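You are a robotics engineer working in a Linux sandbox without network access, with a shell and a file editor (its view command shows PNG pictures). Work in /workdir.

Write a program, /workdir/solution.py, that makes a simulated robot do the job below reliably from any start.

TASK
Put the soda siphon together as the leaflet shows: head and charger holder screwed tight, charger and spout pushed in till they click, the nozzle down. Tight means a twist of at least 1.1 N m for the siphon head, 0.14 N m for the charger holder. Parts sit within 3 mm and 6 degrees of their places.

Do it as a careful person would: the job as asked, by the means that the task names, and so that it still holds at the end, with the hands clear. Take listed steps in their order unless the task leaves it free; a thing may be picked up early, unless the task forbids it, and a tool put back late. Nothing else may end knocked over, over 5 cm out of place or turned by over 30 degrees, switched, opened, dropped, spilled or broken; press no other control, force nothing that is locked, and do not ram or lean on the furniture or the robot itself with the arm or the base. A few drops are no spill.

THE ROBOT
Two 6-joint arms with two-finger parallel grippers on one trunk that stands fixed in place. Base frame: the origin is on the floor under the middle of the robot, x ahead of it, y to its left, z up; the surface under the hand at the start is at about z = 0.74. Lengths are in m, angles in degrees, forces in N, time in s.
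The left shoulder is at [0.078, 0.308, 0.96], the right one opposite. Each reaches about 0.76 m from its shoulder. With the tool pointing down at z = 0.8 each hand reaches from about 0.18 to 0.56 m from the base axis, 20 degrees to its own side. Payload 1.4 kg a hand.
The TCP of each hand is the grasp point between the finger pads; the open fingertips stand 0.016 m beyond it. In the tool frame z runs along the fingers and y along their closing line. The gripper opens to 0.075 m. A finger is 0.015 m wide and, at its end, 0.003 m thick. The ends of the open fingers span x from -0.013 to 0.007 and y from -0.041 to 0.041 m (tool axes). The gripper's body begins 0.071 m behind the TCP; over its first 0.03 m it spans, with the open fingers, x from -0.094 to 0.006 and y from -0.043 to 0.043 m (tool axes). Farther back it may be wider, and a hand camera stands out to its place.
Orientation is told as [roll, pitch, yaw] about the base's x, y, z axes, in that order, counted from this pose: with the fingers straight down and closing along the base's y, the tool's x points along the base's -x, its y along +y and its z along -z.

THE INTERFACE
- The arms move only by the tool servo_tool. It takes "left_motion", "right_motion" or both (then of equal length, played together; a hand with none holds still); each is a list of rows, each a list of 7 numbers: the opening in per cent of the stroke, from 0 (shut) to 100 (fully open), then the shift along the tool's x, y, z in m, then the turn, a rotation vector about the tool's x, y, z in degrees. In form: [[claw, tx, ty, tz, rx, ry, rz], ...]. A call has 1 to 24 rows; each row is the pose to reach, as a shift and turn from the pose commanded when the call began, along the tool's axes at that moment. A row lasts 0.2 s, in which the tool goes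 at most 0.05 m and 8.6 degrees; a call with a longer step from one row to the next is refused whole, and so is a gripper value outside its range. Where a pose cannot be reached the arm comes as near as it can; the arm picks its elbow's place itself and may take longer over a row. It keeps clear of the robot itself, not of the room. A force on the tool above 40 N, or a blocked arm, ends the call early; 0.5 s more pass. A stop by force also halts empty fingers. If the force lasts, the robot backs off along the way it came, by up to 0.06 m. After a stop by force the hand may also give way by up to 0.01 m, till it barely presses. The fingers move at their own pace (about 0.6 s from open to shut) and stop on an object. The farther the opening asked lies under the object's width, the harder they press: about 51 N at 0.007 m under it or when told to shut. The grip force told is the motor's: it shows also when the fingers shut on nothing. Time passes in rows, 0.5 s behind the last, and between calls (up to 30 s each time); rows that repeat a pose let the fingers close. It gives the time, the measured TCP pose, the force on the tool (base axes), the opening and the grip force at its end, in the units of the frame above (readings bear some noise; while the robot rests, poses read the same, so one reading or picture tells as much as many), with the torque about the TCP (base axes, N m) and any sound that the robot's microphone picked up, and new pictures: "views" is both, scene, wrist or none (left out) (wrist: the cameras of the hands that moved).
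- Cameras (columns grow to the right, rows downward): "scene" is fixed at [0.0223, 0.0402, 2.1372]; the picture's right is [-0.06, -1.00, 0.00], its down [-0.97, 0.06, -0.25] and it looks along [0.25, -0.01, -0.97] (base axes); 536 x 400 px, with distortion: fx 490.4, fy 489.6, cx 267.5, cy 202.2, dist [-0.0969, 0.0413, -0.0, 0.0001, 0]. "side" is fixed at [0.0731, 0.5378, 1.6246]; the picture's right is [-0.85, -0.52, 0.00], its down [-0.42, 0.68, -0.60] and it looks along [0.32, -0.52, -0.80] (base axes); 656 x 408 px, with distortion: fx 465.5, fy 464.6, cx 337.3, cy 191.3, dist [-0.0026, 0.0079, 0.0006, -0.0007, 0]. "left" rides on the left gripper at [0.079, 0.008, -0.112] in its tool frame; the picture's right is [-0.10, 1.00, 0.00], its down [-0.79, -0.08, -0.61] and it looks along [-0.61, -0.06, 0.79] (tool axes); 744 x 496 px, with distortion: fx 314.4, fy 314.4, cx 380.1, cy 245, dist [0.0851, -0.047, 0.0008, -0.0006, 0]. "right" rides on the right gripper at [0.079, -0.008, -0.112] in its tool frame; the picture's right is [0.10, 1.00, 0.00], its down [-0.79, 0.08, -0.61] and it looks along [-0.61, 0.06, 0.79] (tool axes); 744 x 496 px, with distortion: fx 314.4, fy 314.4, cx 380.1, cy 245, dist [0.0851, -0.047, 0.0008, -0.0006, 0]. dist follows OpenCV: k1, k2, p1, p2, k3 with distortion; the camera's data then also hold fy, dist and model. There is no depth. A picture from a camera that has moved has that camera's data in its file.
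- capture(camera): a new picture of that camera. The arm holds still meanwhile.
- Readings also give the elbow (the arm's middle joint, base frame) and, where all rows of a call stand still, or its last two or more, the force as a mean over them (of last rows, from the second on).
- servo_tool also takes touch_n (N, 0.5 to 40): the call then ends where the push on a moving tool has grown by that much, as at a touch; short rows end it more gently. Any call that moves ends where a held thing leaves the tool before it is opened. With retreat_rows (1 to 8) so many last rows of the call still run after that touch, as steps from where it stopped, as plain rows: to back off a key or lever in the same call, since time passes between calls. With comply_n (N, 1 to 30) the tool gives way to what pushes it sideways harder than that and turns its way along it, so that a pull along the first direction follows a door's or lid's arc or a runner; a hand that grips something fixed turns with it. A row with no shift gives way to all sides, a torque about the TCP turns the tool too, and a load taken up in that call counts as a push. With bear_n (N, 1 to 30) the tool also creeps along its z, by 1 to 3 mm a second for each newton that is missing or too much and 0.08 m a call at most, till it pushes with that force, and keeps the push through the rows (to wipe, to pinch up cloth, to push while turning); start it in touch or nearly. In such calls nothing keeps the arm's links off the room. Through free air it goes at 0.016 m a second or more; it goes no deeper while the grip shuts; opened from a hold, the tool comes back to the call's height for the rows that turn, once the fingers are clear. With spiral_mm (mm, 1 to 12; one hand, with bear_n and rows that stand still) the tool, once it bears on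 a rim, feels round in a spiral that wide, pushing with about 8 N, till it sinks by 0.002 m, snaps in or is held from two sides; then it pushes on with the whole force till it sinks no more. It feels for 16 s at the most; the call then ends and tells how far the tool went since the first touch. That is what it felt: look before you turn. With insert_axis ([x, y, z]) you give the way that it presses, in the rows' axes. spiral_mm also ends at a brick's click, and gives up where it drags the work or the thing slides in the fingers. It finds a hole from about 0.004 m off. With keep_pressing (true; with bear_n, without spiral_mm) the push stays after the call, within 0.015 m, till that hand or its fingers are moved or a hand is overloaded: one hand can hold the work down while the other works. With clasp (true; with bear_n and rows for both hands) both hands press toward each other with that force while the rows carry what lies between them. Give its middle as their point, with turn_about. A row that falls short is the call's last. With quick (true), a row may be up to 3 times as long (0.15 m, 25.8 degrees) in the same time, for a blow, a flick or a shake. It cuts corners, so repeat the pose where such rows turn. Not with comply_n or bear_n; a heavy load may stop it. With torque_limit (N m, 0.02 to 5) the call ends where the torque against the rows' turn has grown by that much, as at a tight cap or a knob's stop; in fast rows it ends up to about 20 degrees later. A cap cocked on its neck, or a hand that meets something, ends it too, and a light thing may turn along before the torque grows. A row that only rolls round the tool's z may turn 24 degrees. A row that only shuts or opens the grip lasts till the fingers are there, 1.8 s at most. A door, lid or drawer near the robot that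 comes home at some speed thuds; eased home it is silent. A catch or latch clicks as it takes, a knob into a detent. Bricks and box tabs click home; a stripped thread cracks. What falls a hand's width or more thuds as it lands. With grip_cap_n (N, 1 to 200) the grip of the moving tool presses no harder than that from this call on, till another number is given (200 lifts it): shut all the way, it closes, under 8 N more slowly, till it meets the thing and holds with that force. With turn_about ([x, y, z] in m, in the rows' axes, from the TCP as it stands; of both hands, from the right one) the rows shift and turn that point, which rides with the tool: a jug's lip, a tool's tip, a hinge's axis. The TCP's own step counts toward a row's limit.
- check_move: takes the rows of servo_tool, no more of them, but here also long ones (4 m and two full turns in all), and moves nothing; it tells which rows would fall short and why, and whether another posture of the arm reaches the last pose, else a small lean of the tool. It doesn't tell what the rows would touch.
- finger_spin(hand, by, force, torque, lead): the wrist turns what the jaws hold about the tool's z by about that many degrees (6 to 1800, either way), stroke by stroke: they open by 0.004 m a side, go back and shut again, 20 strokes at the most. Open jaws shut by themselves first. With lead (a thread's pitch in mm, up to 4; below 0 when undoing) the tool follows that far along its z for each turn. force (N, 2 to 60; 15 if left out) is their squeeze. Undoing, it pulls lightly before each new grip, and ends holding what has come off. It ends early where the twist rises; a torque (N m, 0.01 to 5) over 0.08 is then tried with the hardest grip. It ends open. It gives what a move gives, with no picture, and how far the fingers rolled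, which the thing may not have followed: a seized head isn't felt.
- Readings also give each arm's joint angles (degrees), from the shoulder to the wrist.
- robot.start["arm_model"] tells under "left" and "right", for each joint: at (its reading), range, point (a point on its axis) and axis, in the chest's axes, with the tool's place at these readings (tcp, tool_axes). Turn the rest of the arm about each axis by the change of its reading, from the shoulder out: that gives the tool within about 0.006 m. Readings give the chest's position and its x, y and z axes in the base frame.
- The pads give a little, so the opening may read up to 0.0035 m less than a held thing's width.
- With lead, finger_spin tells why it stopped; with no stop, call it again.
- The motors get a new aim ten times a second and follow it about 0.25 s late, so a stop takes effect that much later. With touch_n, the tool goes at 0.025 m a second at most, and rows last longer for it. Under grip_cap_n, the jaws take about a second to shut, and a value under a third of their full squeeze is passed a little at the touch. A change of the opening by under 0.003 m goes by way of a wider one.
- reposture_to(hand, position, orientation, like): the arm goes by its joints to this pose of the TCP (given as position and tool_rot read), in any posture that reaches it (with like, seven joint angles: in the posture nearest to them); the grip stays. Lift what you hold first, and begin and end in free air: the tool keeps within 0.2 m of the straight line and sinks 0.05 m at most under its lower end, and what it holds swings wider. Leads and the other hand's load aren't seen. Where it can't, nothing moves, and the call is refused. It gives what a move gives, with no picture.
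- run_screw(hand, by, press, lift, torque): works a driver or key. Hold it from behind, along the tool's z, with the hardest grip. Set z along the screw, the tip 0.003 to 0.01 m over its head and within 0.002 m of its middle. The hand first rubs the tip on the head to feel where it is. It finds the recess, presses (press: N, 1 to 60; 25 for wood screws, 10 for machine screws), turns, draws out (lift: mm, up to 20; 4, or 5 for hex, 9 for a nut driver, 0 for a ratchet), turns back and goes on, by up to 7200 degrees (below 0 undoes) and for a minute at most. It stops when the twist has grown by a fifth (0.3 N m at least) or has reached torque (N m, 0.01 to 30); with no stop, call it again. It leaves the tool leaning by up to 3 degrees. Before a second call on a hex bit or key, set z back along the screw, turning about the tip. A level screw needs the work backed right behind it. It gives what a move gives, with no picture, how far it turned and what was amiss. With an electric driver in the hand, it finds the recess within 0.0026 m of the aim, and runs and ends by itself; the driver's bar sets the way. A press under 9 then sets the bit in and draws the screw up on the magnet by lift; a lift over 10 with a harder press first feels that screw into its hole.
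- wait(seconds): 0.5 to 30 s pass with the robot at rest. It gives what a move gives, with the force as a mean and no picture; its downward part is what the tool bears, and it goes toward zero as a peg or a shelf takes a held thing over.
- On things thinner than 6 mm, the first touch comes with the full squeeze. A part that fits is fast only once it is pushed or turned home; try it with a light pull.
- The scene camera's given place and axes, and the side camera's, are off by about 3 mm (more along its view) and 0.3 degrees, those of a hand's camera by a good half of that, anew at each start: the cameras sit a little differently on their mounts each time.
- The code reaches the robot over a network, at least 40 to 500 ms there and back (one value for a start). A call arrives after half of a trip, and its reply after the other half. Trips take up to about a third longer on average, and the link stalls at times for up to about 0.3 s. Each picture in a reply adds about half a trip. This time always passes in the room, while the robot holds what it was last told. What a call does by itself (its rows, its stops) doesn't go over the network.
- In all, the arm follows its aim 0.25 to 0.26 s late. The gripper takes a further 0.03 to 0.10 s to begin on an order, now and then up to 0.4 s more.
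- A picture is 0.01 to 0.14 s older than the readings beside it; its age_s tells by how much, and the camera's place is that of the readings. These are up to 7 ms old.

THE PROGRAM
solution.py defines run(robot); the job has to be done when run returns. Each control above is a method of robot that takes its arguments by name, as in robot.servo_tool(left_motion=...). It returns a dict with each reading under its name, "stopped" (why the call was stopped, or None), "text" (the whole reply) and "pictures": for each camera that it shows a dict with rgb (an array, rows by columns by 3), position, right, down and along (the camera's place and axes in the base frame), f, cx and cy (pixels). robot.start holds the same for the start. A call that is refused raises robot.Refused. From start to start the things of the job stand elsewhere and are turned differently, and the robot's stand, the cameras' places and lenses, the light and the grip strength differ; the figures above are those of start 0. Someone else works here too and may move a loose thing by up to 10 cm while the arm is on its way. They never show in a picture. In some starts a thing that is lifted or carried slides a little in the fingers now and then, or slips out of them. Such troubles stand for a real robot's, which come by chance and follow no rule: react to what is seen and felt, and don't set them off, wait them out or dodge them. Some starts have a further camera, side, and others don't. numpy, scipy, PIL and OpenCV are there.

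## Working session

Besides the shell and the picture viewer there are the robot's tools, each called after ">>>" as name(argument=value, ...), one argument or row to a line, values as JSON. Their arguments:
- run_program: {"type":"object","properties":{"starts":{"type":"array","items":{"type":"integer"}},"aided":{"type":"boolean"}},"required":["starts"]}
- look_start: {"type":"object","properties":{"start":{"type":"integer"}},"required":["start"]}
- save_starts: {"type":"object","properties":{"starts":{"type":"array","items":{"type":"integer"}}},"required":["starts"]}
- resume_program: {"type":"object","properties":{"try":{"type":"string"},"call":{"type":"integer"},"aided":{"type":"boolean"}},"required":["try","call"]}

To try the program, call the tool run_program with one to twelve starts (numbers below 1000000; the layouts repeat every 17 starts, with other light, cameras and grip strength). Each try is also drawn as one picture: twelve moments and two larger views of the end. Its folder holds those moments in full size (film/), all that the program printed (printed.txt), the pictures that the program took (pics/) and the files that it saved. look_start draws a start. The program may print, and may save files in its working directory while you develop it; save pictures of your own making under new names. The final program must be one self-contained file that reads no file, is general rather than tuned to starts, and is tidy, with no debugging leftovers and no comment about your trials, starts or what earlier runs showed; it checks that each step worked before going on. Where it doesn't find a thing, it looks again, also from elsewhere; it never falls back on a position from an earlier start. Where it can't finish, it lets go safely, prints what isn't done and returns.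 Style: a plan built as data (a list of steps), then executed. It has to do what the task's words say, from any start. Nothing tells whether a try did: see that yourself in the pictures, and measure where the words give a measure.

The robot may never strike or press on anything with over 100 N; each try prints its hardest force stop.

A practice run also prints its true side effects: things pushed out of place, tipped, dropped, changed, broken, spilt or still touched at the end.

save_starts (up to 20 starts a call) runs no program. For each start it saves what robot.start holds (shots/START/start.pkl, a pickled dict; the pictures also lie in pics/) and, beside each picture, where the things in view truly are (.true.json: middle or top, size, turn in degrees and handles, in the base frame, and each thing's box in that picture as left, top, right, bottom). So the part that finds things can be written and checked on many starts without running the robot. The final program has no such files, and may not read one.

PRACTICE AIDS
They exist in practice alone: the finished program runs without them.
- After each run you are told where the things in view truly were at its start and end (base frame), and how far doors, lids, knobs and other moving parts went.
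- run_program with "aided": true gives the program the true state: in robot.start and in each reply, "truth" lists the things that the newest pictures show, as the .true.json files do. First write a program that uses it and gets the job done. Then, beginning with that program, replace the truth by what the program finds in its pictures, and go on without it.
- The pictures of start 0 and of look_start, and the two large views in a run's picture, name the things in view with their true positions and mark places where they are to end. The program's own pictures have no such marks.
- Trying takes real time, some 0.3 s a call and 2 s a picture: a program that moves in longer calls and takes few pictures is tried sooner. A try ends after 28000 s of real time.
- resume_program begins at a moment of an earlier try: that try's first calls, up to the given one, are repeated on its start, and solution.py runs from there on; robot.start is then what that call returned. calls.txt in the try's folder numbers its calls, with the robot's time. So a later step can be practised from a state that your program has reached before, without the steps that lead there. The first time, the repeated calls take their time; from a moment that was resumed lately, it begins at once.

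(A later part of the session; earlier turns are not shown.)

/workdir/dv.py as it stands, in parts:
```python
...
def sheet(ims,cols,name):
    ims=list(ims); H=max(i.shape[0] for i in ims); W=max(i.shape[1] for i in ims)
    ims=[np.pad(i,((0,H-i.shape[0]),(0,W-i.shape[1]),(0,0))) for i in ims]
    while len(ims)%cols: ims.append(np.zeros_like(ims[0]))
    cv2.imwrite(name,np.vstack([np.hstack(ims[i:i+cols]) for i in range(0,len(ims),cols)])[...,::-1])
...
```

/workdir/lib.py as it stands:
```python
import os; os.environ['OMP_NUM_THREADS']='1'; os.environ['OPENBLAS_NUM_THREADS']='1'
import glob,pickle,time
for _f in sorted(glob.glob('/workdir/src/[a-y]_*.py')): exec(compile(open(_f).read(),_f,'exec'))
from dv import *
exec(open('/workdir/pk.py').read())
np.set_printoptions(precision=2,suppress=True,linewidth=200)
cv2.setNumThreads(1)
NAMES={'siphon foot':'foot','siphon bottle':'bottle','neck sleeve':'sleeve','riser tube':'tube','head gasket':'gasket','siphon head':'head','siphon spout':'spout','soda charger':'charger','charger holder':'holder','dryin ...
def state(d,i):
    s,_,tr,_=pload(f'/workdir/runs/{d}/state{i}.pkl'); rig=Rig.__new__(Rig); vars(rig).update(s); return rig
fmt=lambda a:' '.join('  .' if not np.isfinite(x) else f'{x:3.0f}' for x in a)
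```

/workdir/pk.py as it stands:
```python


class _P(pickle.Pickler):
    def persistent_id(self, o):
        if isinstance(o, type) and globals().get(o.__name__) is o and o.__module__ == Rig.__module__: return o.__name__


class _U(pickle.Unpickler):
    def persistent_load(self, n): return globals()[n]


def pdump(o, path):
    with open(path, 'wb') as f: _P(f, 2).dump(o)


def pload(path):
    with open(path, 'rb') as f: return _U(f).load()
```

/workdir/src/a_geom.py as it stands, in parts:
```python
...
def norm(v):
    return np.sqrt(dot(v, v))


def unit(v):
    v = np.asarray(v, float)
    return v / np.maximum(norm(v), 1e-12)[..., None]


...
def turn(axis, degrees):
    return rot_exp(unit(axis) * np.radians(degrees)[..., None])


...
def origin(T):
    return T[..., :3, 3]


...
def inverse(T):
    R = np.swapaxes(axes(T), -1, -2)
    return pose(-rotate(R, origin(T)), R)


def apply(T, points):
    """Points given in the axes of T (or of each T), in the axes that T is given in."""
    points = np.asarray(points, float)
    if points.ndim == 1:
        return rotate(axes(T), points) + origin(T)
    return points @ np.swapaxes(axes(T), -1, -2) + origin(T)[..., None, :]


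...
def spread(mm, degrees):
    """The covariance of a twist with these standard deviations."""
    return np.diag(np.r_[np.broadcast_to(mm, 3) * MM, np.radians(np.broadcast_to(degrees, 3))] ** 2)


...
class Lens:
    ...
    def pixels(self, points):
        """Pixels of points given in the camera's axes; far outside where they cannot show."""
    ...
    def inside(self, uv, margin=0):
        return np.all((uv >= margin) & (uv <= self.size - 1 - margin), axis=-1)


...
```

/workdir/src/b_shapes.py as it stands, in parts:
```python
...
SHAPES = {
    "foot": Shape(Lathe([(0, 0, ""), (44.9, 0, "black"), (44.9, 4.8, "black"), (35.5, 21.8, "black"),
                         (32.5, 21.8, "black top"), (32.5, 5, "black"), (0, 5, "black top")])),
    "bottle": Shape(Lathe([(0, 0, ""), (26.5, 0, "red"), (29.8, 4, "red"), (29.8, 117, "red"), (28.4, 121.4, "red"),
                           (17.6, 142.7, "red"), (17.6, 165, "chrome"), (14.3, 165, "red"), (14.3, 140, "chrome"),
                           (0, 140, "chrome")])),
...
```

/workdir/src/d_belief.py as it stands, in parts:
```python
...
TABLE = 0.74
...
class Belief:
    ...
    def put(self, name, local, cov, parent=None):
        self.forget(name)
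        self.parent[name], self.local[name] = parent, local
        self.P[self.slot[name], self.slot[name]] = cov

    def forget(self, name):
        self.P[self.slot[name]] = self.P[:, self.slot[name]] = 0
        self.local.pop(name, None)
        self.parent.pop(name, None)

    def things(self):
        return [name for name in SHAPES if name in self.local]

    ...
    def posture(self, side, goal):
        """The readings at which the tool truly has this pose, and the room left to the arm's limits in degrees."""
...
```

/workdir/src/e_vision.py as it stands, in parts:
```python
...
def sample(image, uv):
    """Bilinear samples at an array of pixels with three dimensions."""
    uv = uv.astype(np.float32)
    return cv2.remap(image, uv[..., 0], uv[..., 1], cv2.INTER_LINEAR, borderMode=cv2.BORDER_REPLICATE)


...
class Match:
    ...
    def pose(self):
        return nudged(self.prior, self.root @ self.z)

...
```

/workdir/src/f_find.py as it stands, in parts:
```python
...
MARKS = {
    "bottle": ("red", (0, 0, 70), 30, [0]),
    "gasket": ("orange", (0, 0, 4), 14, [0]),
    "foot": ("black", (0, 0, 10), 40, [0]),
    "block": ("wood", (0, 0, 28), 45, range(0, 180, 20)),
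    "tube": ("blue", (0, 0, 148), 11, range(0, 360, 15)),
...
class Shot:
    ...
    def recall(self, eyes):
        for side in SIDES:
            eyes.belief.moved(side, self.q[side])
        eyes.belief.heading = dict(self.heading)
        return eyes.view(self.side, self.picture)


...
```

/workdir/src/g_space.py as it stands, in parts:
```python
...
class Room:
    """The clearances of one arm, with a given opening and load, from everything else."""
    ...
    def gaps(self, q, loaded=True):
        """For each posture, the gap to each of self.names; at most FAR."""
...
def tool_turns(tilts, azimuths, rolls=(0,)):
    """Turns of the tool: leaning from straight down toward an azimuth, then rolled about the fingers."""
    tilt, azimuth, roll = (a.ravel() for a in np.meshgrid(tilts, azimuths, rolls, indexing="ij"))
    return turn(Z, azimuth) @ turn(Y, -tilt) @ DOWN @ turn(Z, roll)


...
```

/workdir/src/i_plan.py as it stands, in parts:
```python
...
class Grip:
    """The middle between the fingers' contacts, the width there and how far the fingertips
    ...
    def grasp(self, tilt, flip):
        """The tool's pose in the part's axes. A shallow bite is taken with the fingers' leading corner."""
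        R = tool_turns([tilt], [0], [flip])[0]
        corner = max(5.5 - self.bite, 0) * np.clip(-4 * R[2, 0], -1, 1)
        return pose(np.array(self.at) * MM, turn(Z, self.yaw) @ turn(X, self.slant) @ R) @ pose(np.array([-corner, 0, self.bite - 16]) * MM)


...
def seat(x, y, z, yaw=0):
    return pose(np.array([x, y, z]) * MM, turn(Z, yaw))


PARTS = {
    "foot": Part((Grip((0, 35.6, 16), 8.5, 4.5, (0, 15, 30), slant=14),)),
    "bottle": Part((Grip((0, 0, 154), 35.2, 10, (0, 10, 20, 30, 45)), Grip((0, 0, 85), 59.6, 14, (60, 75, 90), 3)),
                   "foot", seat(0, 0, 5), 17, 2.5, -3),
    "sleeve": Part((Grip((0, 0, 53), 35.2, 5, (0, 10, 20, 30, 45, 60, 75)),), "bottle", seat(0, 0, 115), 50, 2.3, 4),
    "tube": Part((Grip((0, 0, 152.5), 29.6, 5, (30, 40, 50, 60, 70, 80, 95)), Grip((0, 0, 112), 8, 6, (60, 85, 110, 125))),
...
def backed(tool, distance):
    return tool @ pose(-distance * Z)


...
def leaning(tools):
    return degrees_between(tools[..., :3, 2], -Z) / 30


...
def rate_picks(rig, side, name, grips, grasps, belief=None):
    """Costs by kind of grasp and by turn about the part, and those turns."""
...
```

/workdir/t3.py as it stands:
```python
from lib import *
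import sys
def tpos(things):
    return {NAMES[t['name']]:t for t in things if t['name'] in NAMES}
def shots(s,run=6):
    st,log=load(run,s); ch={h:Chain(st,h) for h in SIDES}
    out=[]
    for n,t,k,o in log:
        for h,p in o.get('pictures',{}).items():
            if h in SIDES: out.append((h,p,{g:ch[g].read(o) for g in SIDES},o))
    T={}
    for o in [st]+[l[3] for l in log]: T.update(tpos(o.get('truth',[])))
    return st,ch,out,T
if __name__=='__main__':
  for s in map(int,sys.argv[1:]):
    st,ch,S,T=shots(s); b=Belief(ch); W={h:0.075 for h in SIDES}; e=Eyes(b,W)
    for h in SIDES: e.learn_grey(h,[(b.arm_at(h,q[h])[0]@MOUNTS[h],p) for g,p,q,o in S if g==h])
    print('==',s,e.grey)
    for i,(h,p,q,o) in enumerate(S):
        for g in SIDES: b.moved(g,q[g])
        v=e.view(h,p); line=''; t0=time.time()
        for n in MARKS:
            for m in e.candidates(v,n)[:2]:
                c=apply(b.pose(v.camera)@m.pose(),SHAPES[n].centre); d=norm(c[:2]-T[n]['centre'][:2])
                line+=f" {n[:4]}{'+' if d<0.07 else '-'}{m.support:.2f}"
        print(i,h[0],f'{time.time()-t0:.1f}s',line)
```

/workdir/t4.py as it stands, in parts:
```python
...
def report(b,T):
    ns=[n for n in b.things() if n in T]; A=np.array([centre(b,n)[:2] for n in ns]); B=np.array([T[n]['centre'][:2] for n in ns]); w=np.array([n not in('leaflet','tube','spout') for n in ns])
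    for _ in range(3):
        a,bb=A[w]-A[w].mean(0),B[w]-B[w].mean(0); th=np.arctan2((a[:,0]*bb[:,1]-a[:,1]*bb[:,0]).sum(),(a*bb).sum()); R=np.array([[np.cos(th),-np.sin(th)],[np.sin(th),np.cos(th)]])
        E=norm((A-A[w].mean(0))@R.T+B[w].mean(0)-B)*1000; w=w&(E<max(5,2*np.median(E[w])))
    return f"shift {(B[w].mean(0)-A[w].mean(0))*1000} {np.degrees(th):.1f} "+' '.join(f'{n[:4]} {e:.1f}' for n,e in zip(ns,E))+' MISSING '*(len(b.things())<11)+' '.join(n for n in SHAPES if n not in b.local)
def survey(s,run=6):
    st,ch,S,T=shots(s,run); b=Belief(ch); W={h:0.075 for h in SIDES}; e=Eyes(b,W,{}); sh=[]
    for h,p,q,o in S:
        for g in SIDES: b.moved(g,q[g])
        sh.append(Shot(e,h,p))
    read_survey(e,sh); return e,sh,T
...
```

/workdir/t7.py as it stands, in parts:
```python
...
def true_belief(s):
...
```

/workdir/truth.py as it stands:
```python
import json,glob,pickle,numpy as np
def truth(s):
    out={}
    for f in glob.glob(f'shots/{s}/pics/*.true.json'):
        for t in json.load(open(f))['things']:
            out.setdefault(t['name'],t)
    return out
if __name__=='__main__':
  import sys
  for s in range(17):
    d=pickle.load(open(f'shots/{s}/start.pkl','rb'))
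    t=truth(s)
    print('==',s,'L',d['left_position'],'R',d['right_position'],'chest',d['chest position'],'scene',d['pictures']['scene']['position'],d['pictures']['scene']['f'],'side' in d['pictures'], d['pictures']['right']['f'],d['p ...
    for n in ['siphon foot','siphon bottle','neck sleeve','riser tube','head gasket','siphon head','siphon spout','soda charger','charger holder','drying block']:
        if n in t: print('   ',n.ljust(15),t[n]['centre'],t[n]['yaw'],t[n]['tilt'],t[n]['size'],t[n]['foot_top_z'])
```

>>> resume_program(
  try="015_start9",
  call=250,
  aided=true,
)

```text
start 9: the program ran to its end; ended at 402 s after 14 calls; force stops 0; side effects: siphon bottle is still touched; picture: runs/016_start9/film.png
truly, at the start (base frame, m): siphon foot middle [0.353, -0.092, 0.751], turned -178.0 degrees; siphon bottle middle [0.427, 0.233, 0.822], turned 85.0 degrees; neck sleeve middle [0.356, 0.059, 0.768], turned 2.0 degrees; riser tube middle [0.474, 0.074, 0.75], turned 96.0 degrees; head gasket middle [0.452, 0.011, 0.743], turned -97.0 degrees; siphon head middle [0.501, -0.13, 0.774], turned -139.0 degrees; siphon spout middle [0.392, -0.32, 0.778], turned -90.0 degrees; soda charger middle [0.494, -0.406, 0.772], turned 161.0 degrees; charger holder middle [0.327, -0.415, 0.777], turned 116.0 degrees; ice block middle [0.31, 0.47, 0.757], turned -96.0 degrees; drying block middle [0.39, -0.27, 0.76], turned -90.0 degrees; gold strainer lid middle [0.415, 0.43, 0.764], turned -90.0 degrees; ice dish middle [0.31, 0.5, 0.744], turned -90.0 degrees; ice block middle [0.31, 0.53, 0.757], turned -82.0 degrees; gold shaker tin middle [0.415, 0.535, 0.795], turned -90.0 degrees; gold shaker cap middle [0.51, 0.43, 0.751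], turned -90.0 degrees
truly, at the end (base frame, m): siphon foot middle [0.3, -0.052, 0.751], turned -76.0 degrees; siphon bottle middle [0.3, -0.053, 0.827], turned 30.0 degrees; neck sleeve middle [0.3, -0.054, 0.888], turned 43.0 degrees; riser tube middle [0.299, -0.054, 0.851], turned 172.0 degrees; head gasket middle [0.299, -0.055, 0.924], turned 156.0 degrees; siphon head middle [0.315, -0.035, 0.941], turned 17.0 degrees; siphon spout middle [0.392, -0.32, 0.778], turned -90.0 degrees; soda charger middle [0.494, -0.406, 0.772], turned 161.0 degrees; charger holder middle [0.327, -0.415, 0.777], turned 116.0 degrees; drying block middle [0.39, -0.27, 0.76], turned -90.0 degrees; leaflet middle [0.694, -0.07, 0.873], turned -90.0 degrees
FAILED 9 stroke ['right', 0] Trouble('the right arm finds no free way')
```

```bash
cd /workdir && cat runs/016_start9/log.txt | grep -v '^  File\|^    ' | cut -c1-170; python3 - <<'E'
from lib import *
rig=state('016_start9',9); b=rig.belief
grip=PARTS['head'].grips[0]
for f in (0,180):
  for back in (0,.03,.055):
    q,r=b.posture('right',backed(b.pose('head')@grip.grasp(0,f),back)); room=Room(b,rig.widths,'right',width=0.056)
    print(f,back,np.degrees(q).round(),r.round(1),{n:round(g*1000) for n,g in zip(room.names,room.gaps(q)[0]) if g<.03})
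E
```

```text
== step 7 park ['right'] after call 250 real 0s cpu 1
 #251 383s servo r n17 p[ 250.9 -348.7 1003. ] F[3.5 0.6 2.6] T[0.04, -0.04, -0.04] w48.1/0   
== step 8 steady ['left'] after call 251 real 3s cpu 1
steady 4.4881346391347146 1
 #252 385s servo l n9 p[354.3  45.7 919.8] F[ 0.4 -1.8  1.6] T[0.07, -0.05, -0.07] w74.7/0   
 #253 387s servo l n7 p[335.4   1.7 850.4] F[0.3 0.2 2.4] T[0.08, -0.02, -0.01] w74.7/0   
 #254 LOOK l left+0.43/1 bott+0.44/2 foot+0.75/1 bloc+0.73/4 hold+0.62/2 char+0.71/1 spou+0.39/0
 #255 391s servo l n12 p[314.2 -31.4 839.4] F[ 4.3  0.5 -4.2] T[-0.06, -0.01, -0.02] w74.7/0   
   go miss [-0.2 -0.6 -3.2] 0.6deg
 #256 LOOK l left+0.46/1 bott+0.45/3 foot+0.67/1 bloc+0.68/1 hold+0.56/0 char+0.66/1 spou+0.38/0
 #257 393s servo l n4 p[312.7 -42.9 844.6] F[-4.4  0.6  3.4] T[-0.11, 0.02, -0.01] w74.7/0   
   go miss [ 3.5 -1.4  4.9] 0.7deg
 #258 394s servo l n4 p[310.5 -41.5 842.6] F[1.1 1.  2.4] T[-0.05, 0.08, -0.03] w74.7/0   
   go miss [ 1.3 -0.   2.9] 0.6deg
 #259 396s servo l n3 p[308.8 -41.4 839.1] F[-1.8  0.7  2.6] T[-0.1, 0.06, 0.02] w74.7/0   
   go miss [-0.4  0.1 -0.6] 0.2deg
   trim True in 2 miss [-0.4  0.1 -0.6] 0.2deg
 #260 397s servo l n2 p[308.8 -41.5 839. ] F[-0.3  0.9  2.5] T[0.07, 0.0, -0.02] w58.6/58   
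 #261 LOOK l left+0.44/1 bott+0.37/1 foot+0.56/1 bloc+0.65/2 hold+0.53/1 char+0.66/1 spou+0.36/1
== step 9 stroke ['right', 0] after call 261 real 19s cpu 2
rolls [-62.2 105.3] [ 6.4 10.7] -52.957887245884606
 #262 401s servo r n22 p[ 335.2 -195.9 1027.8] F[-2.8 -1.4 -2.9] T[0.1, 0.01, -0.06] w55.6/0   right hand out of reach, approached as far as the arm can: row 13 (row 13: 
 #263 402s servo r n10 p[ 334.9 -188.3 1025.7] F[-4.7 -3.7 -3.9] T[0.06, -0.01, -0.09] w55.6/0   right hand out of reach, approached as far as the arm can: row 1 (row 1: 
 #264 402s servo r n10 p[ 335.2 -179.4 1023.6] F[-4.  -2.3 -3.3] T[0.04, 0.0, -0.08] w55.6/0   right hand out of reach, approached as far as the arm can: row 1 (row 1: jo
Traceback (most recent call last):
<run_path>.Trouble: the right arm finds no free way

0 0 [ 50.  25.  77.  82.  90. -62.] 6.4 {'tube': 26, 'gasket': 26, 'head': 1}
0 0.03 [ 50.  26.  69.  89.  90. -62.] -0.8 {'head': 23}
0 0.055 [ 50.  27.  61.  95.  90. -62.] -7.3 {}
180 0 [ 37.  15.  91.  77.  89. 105.] 10.7 {'tube': 26, 'gasket': 26, 'head': 1}
180 0.03 [ 37.  16.  84.  84.  89. 105.] 3.8 {'head': 23}
180 0.055 [ 37.  16.  77.  90.  89. 105.] -2.2 {}
```

View /workdir/runs/016_start9/film/11_402s.png

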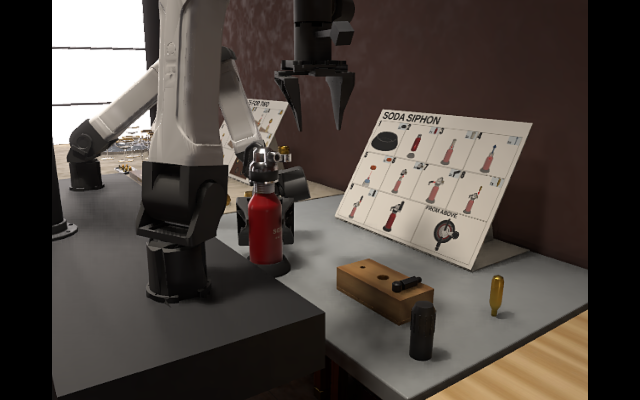

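```bash
cd /workdir && cat > t11.py <<'E'
from t7 import *
rig=true_belief(0); b=rig.belief
for n in MARKS: b.forget(n)
sh=b.chains['right'].points[0]
print(sh)
for z in (0.962,0.997,1.03):
  for tilt in (0,15,30):
    line=f'z{z} t{tilt:2d} '
    for r in (0.28,0.32,0.36,0.40,0.44,0.48):
        p=sh*[1,1,0]+r*unit([0.65,0.76,0])+z*Z; az=49.5
        R=turn(Z,az-np.array([-90,-45,0,45,90]))@tool_turns([tilt],[0])[0]
        q,room=b.posture('right',pose(p,R)); line+=f' |{r} '+fmt(np.degrees(q[:3,3]))
    print(line)
tl=(76,80,84); g=Grip((0,0,95),59.6,18,tl); grasps=np.array([g.grasp(t,180) for t in tl])
for y in (0.04,0,-0.04,-0.08,-0.12,-0.16):
    line=f'{y:5.2f} '
    for x in (0.24,0.27,0.30,0.33,0.36,0.40):
        b.put('bottle',pose((x,y,TABLE+.005)),spread(1,1)); b.put('head',seat(0,0,162),spread(1,1),'bottle')
        c,sp=rate_picks(rig,'left','bottle',[g]*len(grasps),grasps); c=c-leaning(grasps)[:,None]
        line+=f' x{x} r{norm(np.array([x,y])-sh[:2]):.2f} {c.min():4.1f}|'
    print(line)
E
python3 t11.py
```

```text
[ 0.06 -0.3   0.92]
z0.962 t 0  |0.28  71  72  72 |0.32  72  74  75 |0.36  75  78  79 |0.4  79  84  86 |0.44  86  98 103 |0.48 103  99  99
z0.962 t15  |0.28  72  61  57 |0.32  73  62  57 |0.36  76  64  59 |0.4  80  67  62 |0.44  87  73  67 |0.48 104  85  78
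z0.962 t30  |0.28  76  51  41 |0.32  77  50  39 |0.36  79  50  38 |0.4  83  52  40 |0.44  90  55  42 |0.48 106  60  46
z0.997 t 0  |0.28  79  80  80 |0.32  80  82  83 |0.36  83  86  88 |0.4  87  94  98 |0.44  97 106 104 |0.48 105 102 102
z0.997 t15  |0.28  80  69  65 |0.32  81  70  65 |0.36  84  72  67 |0.4  89  76  70 |0.44  98  83  77 |0.48 105  96  93
z0.997 t30  |0.28  84  59  49 |0.32  85  58  47 |0.36  87  58  46 |0.4  92  60  47 |0.44 102  63  50 |0.48 107  69  54
z1.03 t 0  |0.28  86  87  88 |0.32  88  90  91 |0.36  91  95  97 |0.4  97 110 111 |0.44 112 108 107 |0.48 107 105 105
z1.03 t15  |0.28  88  77  72 |0.32  89  77  73 |0.36  92  80  75 |0.4  98  85  79 |0.44 112  97  89 |0.48 108  98  94
z1.03 t30  |0.28  92  67  56 |0.32  93  66  54 |0.36  96  66  54 |0.4 102  68  55 |0.44 114  72  58 |0.48 110  81  63
 0.04  x0.24 r0.38  0.1| x0.27 r0.40  0.0| x0.3 r0.42  0.2| x0.33 r0.43  0.2| x0.36 r0.45  0.3| x0.4 r0.48  0.3|
 0.00  x0.24 r0.35  0.3| x0.27 r0.37  0.3| x0.3 r0.38  0.2| x0.33 r0.40  1.1| x0.36 r0.42  inf| x0.4 r0.45  1.0|
-0.04  x0.24 r0.32  2.2| x0.27 r0.33  0.2| x0.3 r0.35  0.3| x0.33 r0.37  0.3| x0.36 r0.40  0.9| x0.4 r0.43  inf|
-0.08  x0.24 r0.28  0.2| x0.27 r0.30  inf| x0.3 r0.33  3.6| x0.33 r0.35  0.2| x0.36 r0.37  0.3| x0.4 r0.41  inf|
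-0.12  x0.24 r0.25  0.3| x0.27 r0.28  1.7| x0.3 r0.30  inf| x0.33 r0.32  inf| x0.36 r0.35  2.8| x0.4 r0.38  0.6|
-0.16  x0.24 r0.23  0.3| x0.27 r0.25  0.3| x0.3 r0.28  inf| x0.33 r0.30  inf| x0.36 r0.33  inf| x0.4 r0.37  inf|
```

```bash
cd /workdir && cat t4.py | head -30; python3 - <<'E'
from t7 import *
for s in range(17):
    b=true_belief(s).belief
    L=origin(b.pose('leaflet'))
    print(s,'leaf',(L[:2]*100).round(),' '.join(f"{n[:3]}({apply(b.pose(n),SHAPES[n].centre)[0]*100:.0f},{apply(b.pose(n),SHAPES[n].centre)[1]*100:.0f})" for n in b.things() if n not in('leaflet','spout')))
E
```

```text
from t3 import *
def centre(b,n):
    T=b.pose(n); c={'head':(19.5e-3,12.8e-3,.034),'spout':(-.0155,0,-.0095),'leaflet':(.085,0,.13)}.get(n,SHAPES[n].centre); return apply(T,np.array(c))
def report(b,T):
    ns=[n for n in b.things() if n in T]; A=np.array([centre(b,n)[:2] for n in ns]); B=np.array([T[n]['centre'][:2] for n in ns]); w=np.array([n not in('leaflet','tube','spout') for n in ns])
    for _ in range(3):
        a,bb=A[w]-A[w].mean(0),B[w]-B[w].mean(0); th=np.arctan2((a[:,0]*bb[:,1]-a[:,1]*bb[:,0]).sum(),(a*bb).sum()); R=np.array([[np.cos(th),-np.sin(th)],[np.sin(th),np.cos(th)]])
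        E=norm((A-A[w].mean(0))@R.T+B[w].mean(0)-B)*1000; w=w&(E<max(5,2*np.median(E[w])))
    return f"shift {(B[w].mean(0)-A[w].mean(0))*1000} {np.degrees(th):.1f} "+' '.join(f'{n[:4]} {e:.1f}' for n,e in zip(ns,E))+' MISSING '*(len(b.things())<11)+' '.join(n for n in SHAPES if n not in b.local)
def survey(s,run=6):
    st,ch,S,T=shots(s,run); b=Belief(ch); W={h:0.075 for h in SIDES}; e=Eyes(b,W,{}); sh=[]
    for h,p,q,o in S:
        for g in SIDES: b.moved(g,q[g])
        sh.append(Shot(e,h,p))
    read_survey(e,sh); return e,sh,T
if __name__=='__main__':
  for s in map(int,sys.argv[1:]):
    t0=time.time(); e,sh,T=survey(s); print(s,f'{time.time()-t0:.0f}s',report(e.belief,T))Traceback (most recent call last):
  File "<stdin>", line 4, in <module>
  File "/workdir/src/d_belief.py", line 108, in pose
    return self.pose(self.parent[name]) @ self.local[name]
                     ~~~~~~~~~~~^^^^^^
KeyError: 'leaflet'
```

```bash
cd /workdir && python3 - <<'E'
from t7 import *
for s in range(17):
    b=true_belief(s).belief
    L=origin(b.pose('leaflet')) if 'leaflet' in b.local else np.zeros(3)
    print(s,'leaf',(L[:2]*100).round(),' '.join(f"{n[:3]}({apply(b.pose(n),SHAPES[n].centre)[0]*100:.0f},{apply(b.pose(n),SHAPES[n].centre)[1]*100:.0f})" for n in b.things() if n not in('leaflet','spout')))
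from t4 import *
ims=[]
for s in (9,10,3,5,7,12):
    t0=time.time(); e,sh,T=survey(s); print(s,f'{time.time()-t0:.0f}s',report(e.belief,T))
    xs,ys=np.arange(0.40,0.10,-.001),np.arange(0.3,-0.3,-.001)
    G=np.stack(np.meshgrid(xs,ys,[TABLE],indexing='ij'),-1)[:,:,0]; acc=np.zeros(G.shape,np.float32); 
    for k in sh:
        v=k.recall(e); uv=v.lens.pixels(apply(inverse(e.belief.pose(v.camera)),G)); ok=v.lens.inside(uv)
        acc=np.maximum(acc,sample(v.image,uv)*ok[...,None])
    im=(np.clip(acc*150,0,255)).astype(np.uint8)
    for x in (0.15,0.2,0.25): im[int((0.4-x)*1000),::4]=(255,0,0)
    cv2.putText(im,f"{s} {origin(e.belief.pose('leaflet'))[:2].round(3)}",(5,20),0,.6,(0,255,0)); ims.append(im)
sheet(ims,2,'v/a.png')
E
```

```text
0 leaf [0. 0.] foo(49,-9) bot(42,12) sle(49,3) tub(55,3) gas(54,14) hea(35,-2) cha(48,-35) hol(52,-21) blo(33,-28)
1 leaf [56.  3.] foo(40,6) bot(34,20) sle(32,-5) tub(36,-16) gas(36,32) hea(47,-16) cha(38,-5) hol(49,-28) blo(35,-18)
2 leaf [ 55. -12.] foo(39,5) bot(31,-6) sle(28,-14) tub(26,-26) gas(33,19) hea(57,-43) cha(43,-10) hol(36,-34) blo(42,-22)
3 leaf [51. -7.] foo(41,-3) bot(27,3) sle(37,11) tub(23,-9) gas(34,20) hea(35,-27) cha(44,-34) hol(44,-14) blo(23,-27)
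4 leaf [ 56. -12.] foo(36,-2) bot(48,12) sle(26,-6) tub(51,-48) gas(28,13) hea(46,-21) cha(35,-11) hol(23,-27) blo(35,-25)
5 leaf [0. 0.] foo(41,3) bot(53,12) sle(36,-15) tub(28,-19) gas(29,15) hea(28,-2) cha(31,-14) hol(26,-38) blo(34,-27)
6 leaf [56.  1.] foo(46,3) bot(42,17) sle(28,14) tub(28,-5) gas(48,33) hea(34,-35) cha(49,-27) hol(50,-12) blo(42,-14)
7 leaf [56. -2.] foo(49,24) bot(42,11) sle(24,14) tub(29,-6) gas(25,3) hea(39,-1) cha(42,-14) hol(25,-19) blo(34,-22)
8 leaf [ 56. -12.] foo(46,-15) bot(50,15) sle(41,2) tub(30,-10) gas(37,9) hea(44,-29) cha(48,-41) hol(32,-21) blo(30,-34)
9 leaf [0. 0.] foo(35,-9) bot(43,23) sle(36,6) tub(47,7) gas(45,1) hea(50,-13) cha(49,-41) hol(33,-42) blo(39,-27)
10 leaf [56.  4.] foo(36,8) bot(49,14) sle(40,19) tub(50,4) gas(44,30) hea(47,-12) cha(44,-29) hol(53,-21) blo(34,-14)
11 leaf [ 51. -12.] foo(22,-10) bot(21,13) sle(32,-7) tub(44,-10) gas(34,18) hea(42,-34) cha(33,-37) hol(26,-46) blo(24,-26)
12 leaf [51.  3.] foo(37,6) bot(32,28) sle(42,17) tub(22,-17) gas(21,27) hea(41,-14) cha(25,1) hol(30,-31) blo(28,-13)
13 leaf [50. -6.] foo(27,-5) bot(33,10) sle(25,9) tub(42,-1) gas(43,-11) hea(42,-40) cha(20,-30) hol(18,-24) blo(30,-24)
14 leaf [61. -9.] foo(41,5) bot(49,18) sle(31,-2) tub(52,-2) gas(41,25) hea(47,-22) cha(46,-41) hol(39,-34) blo(35,-22)
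15 leaf [50. 10.] foo(40,11) bot(28,8) sle(20,6) tub(35,-4) gas(21,17) hea(44,-21) cha(25,-28) hol(24,-1) blo(29,-17)
16 leaf [56. -7.] foo(34,19) bot(39,-17) sle(39,-8) tub(49,1) gas(33,-7) hea(45,-32) cha(30,-16) hol(56,-34) blo(35,-31)
9 9s shift [-12.05 -13.39] -1.0 foot 0.4 bott 1.3 slee 0.8 tube 1.4 gask 0.2 head 1.2 spou 1.1 char 1.4 hold 1.4 bloc 0.7
10 10s shift [ 2.5  -7.41] -0.8 foot 0.2 bott 1.4 slee 1.3 tube 0.5 gask 1.7 head 1.3 spou 0.4 char 1.7 hold 1.3 bloc 0.5 leaf 3.7
3 12s shift [4.07 1.77] -0.0 foot 0.5 bott 0.6 slee 0.9 tube 0.5 gask 1.2 head 0.6 spou 328.7 char 1.6 hold 0.1 bloc 0.6 leaf 5.2
5 9s shift [10.39 -2.44] -0.4 foot 0.4 bott 1.5 slee 0.4 tube 0.4 gask 1.7 head 1.0 spou 0.9 char 0.6 hold 0.8 bloc 0.4 leaf 1.8
7 9s shift [ 0.96 -4.33] -0.5 foot 1.7 bott 1.2 slee 1.3 tube 0.9 gask 0.9 head 1.1 spou 2.1 char 1.3 hold 1.3 bloc 0.9 leaf 1.3
12 12s shift [ 2.04 -1.72] -0.2 foot 0.3 bott 1.8 slee 1.0 tube 1.4 gask 1.2 head 2.0 spou 1.0 char 0.2 hold 1.2 bloc 0.7 leaf 5.9
```

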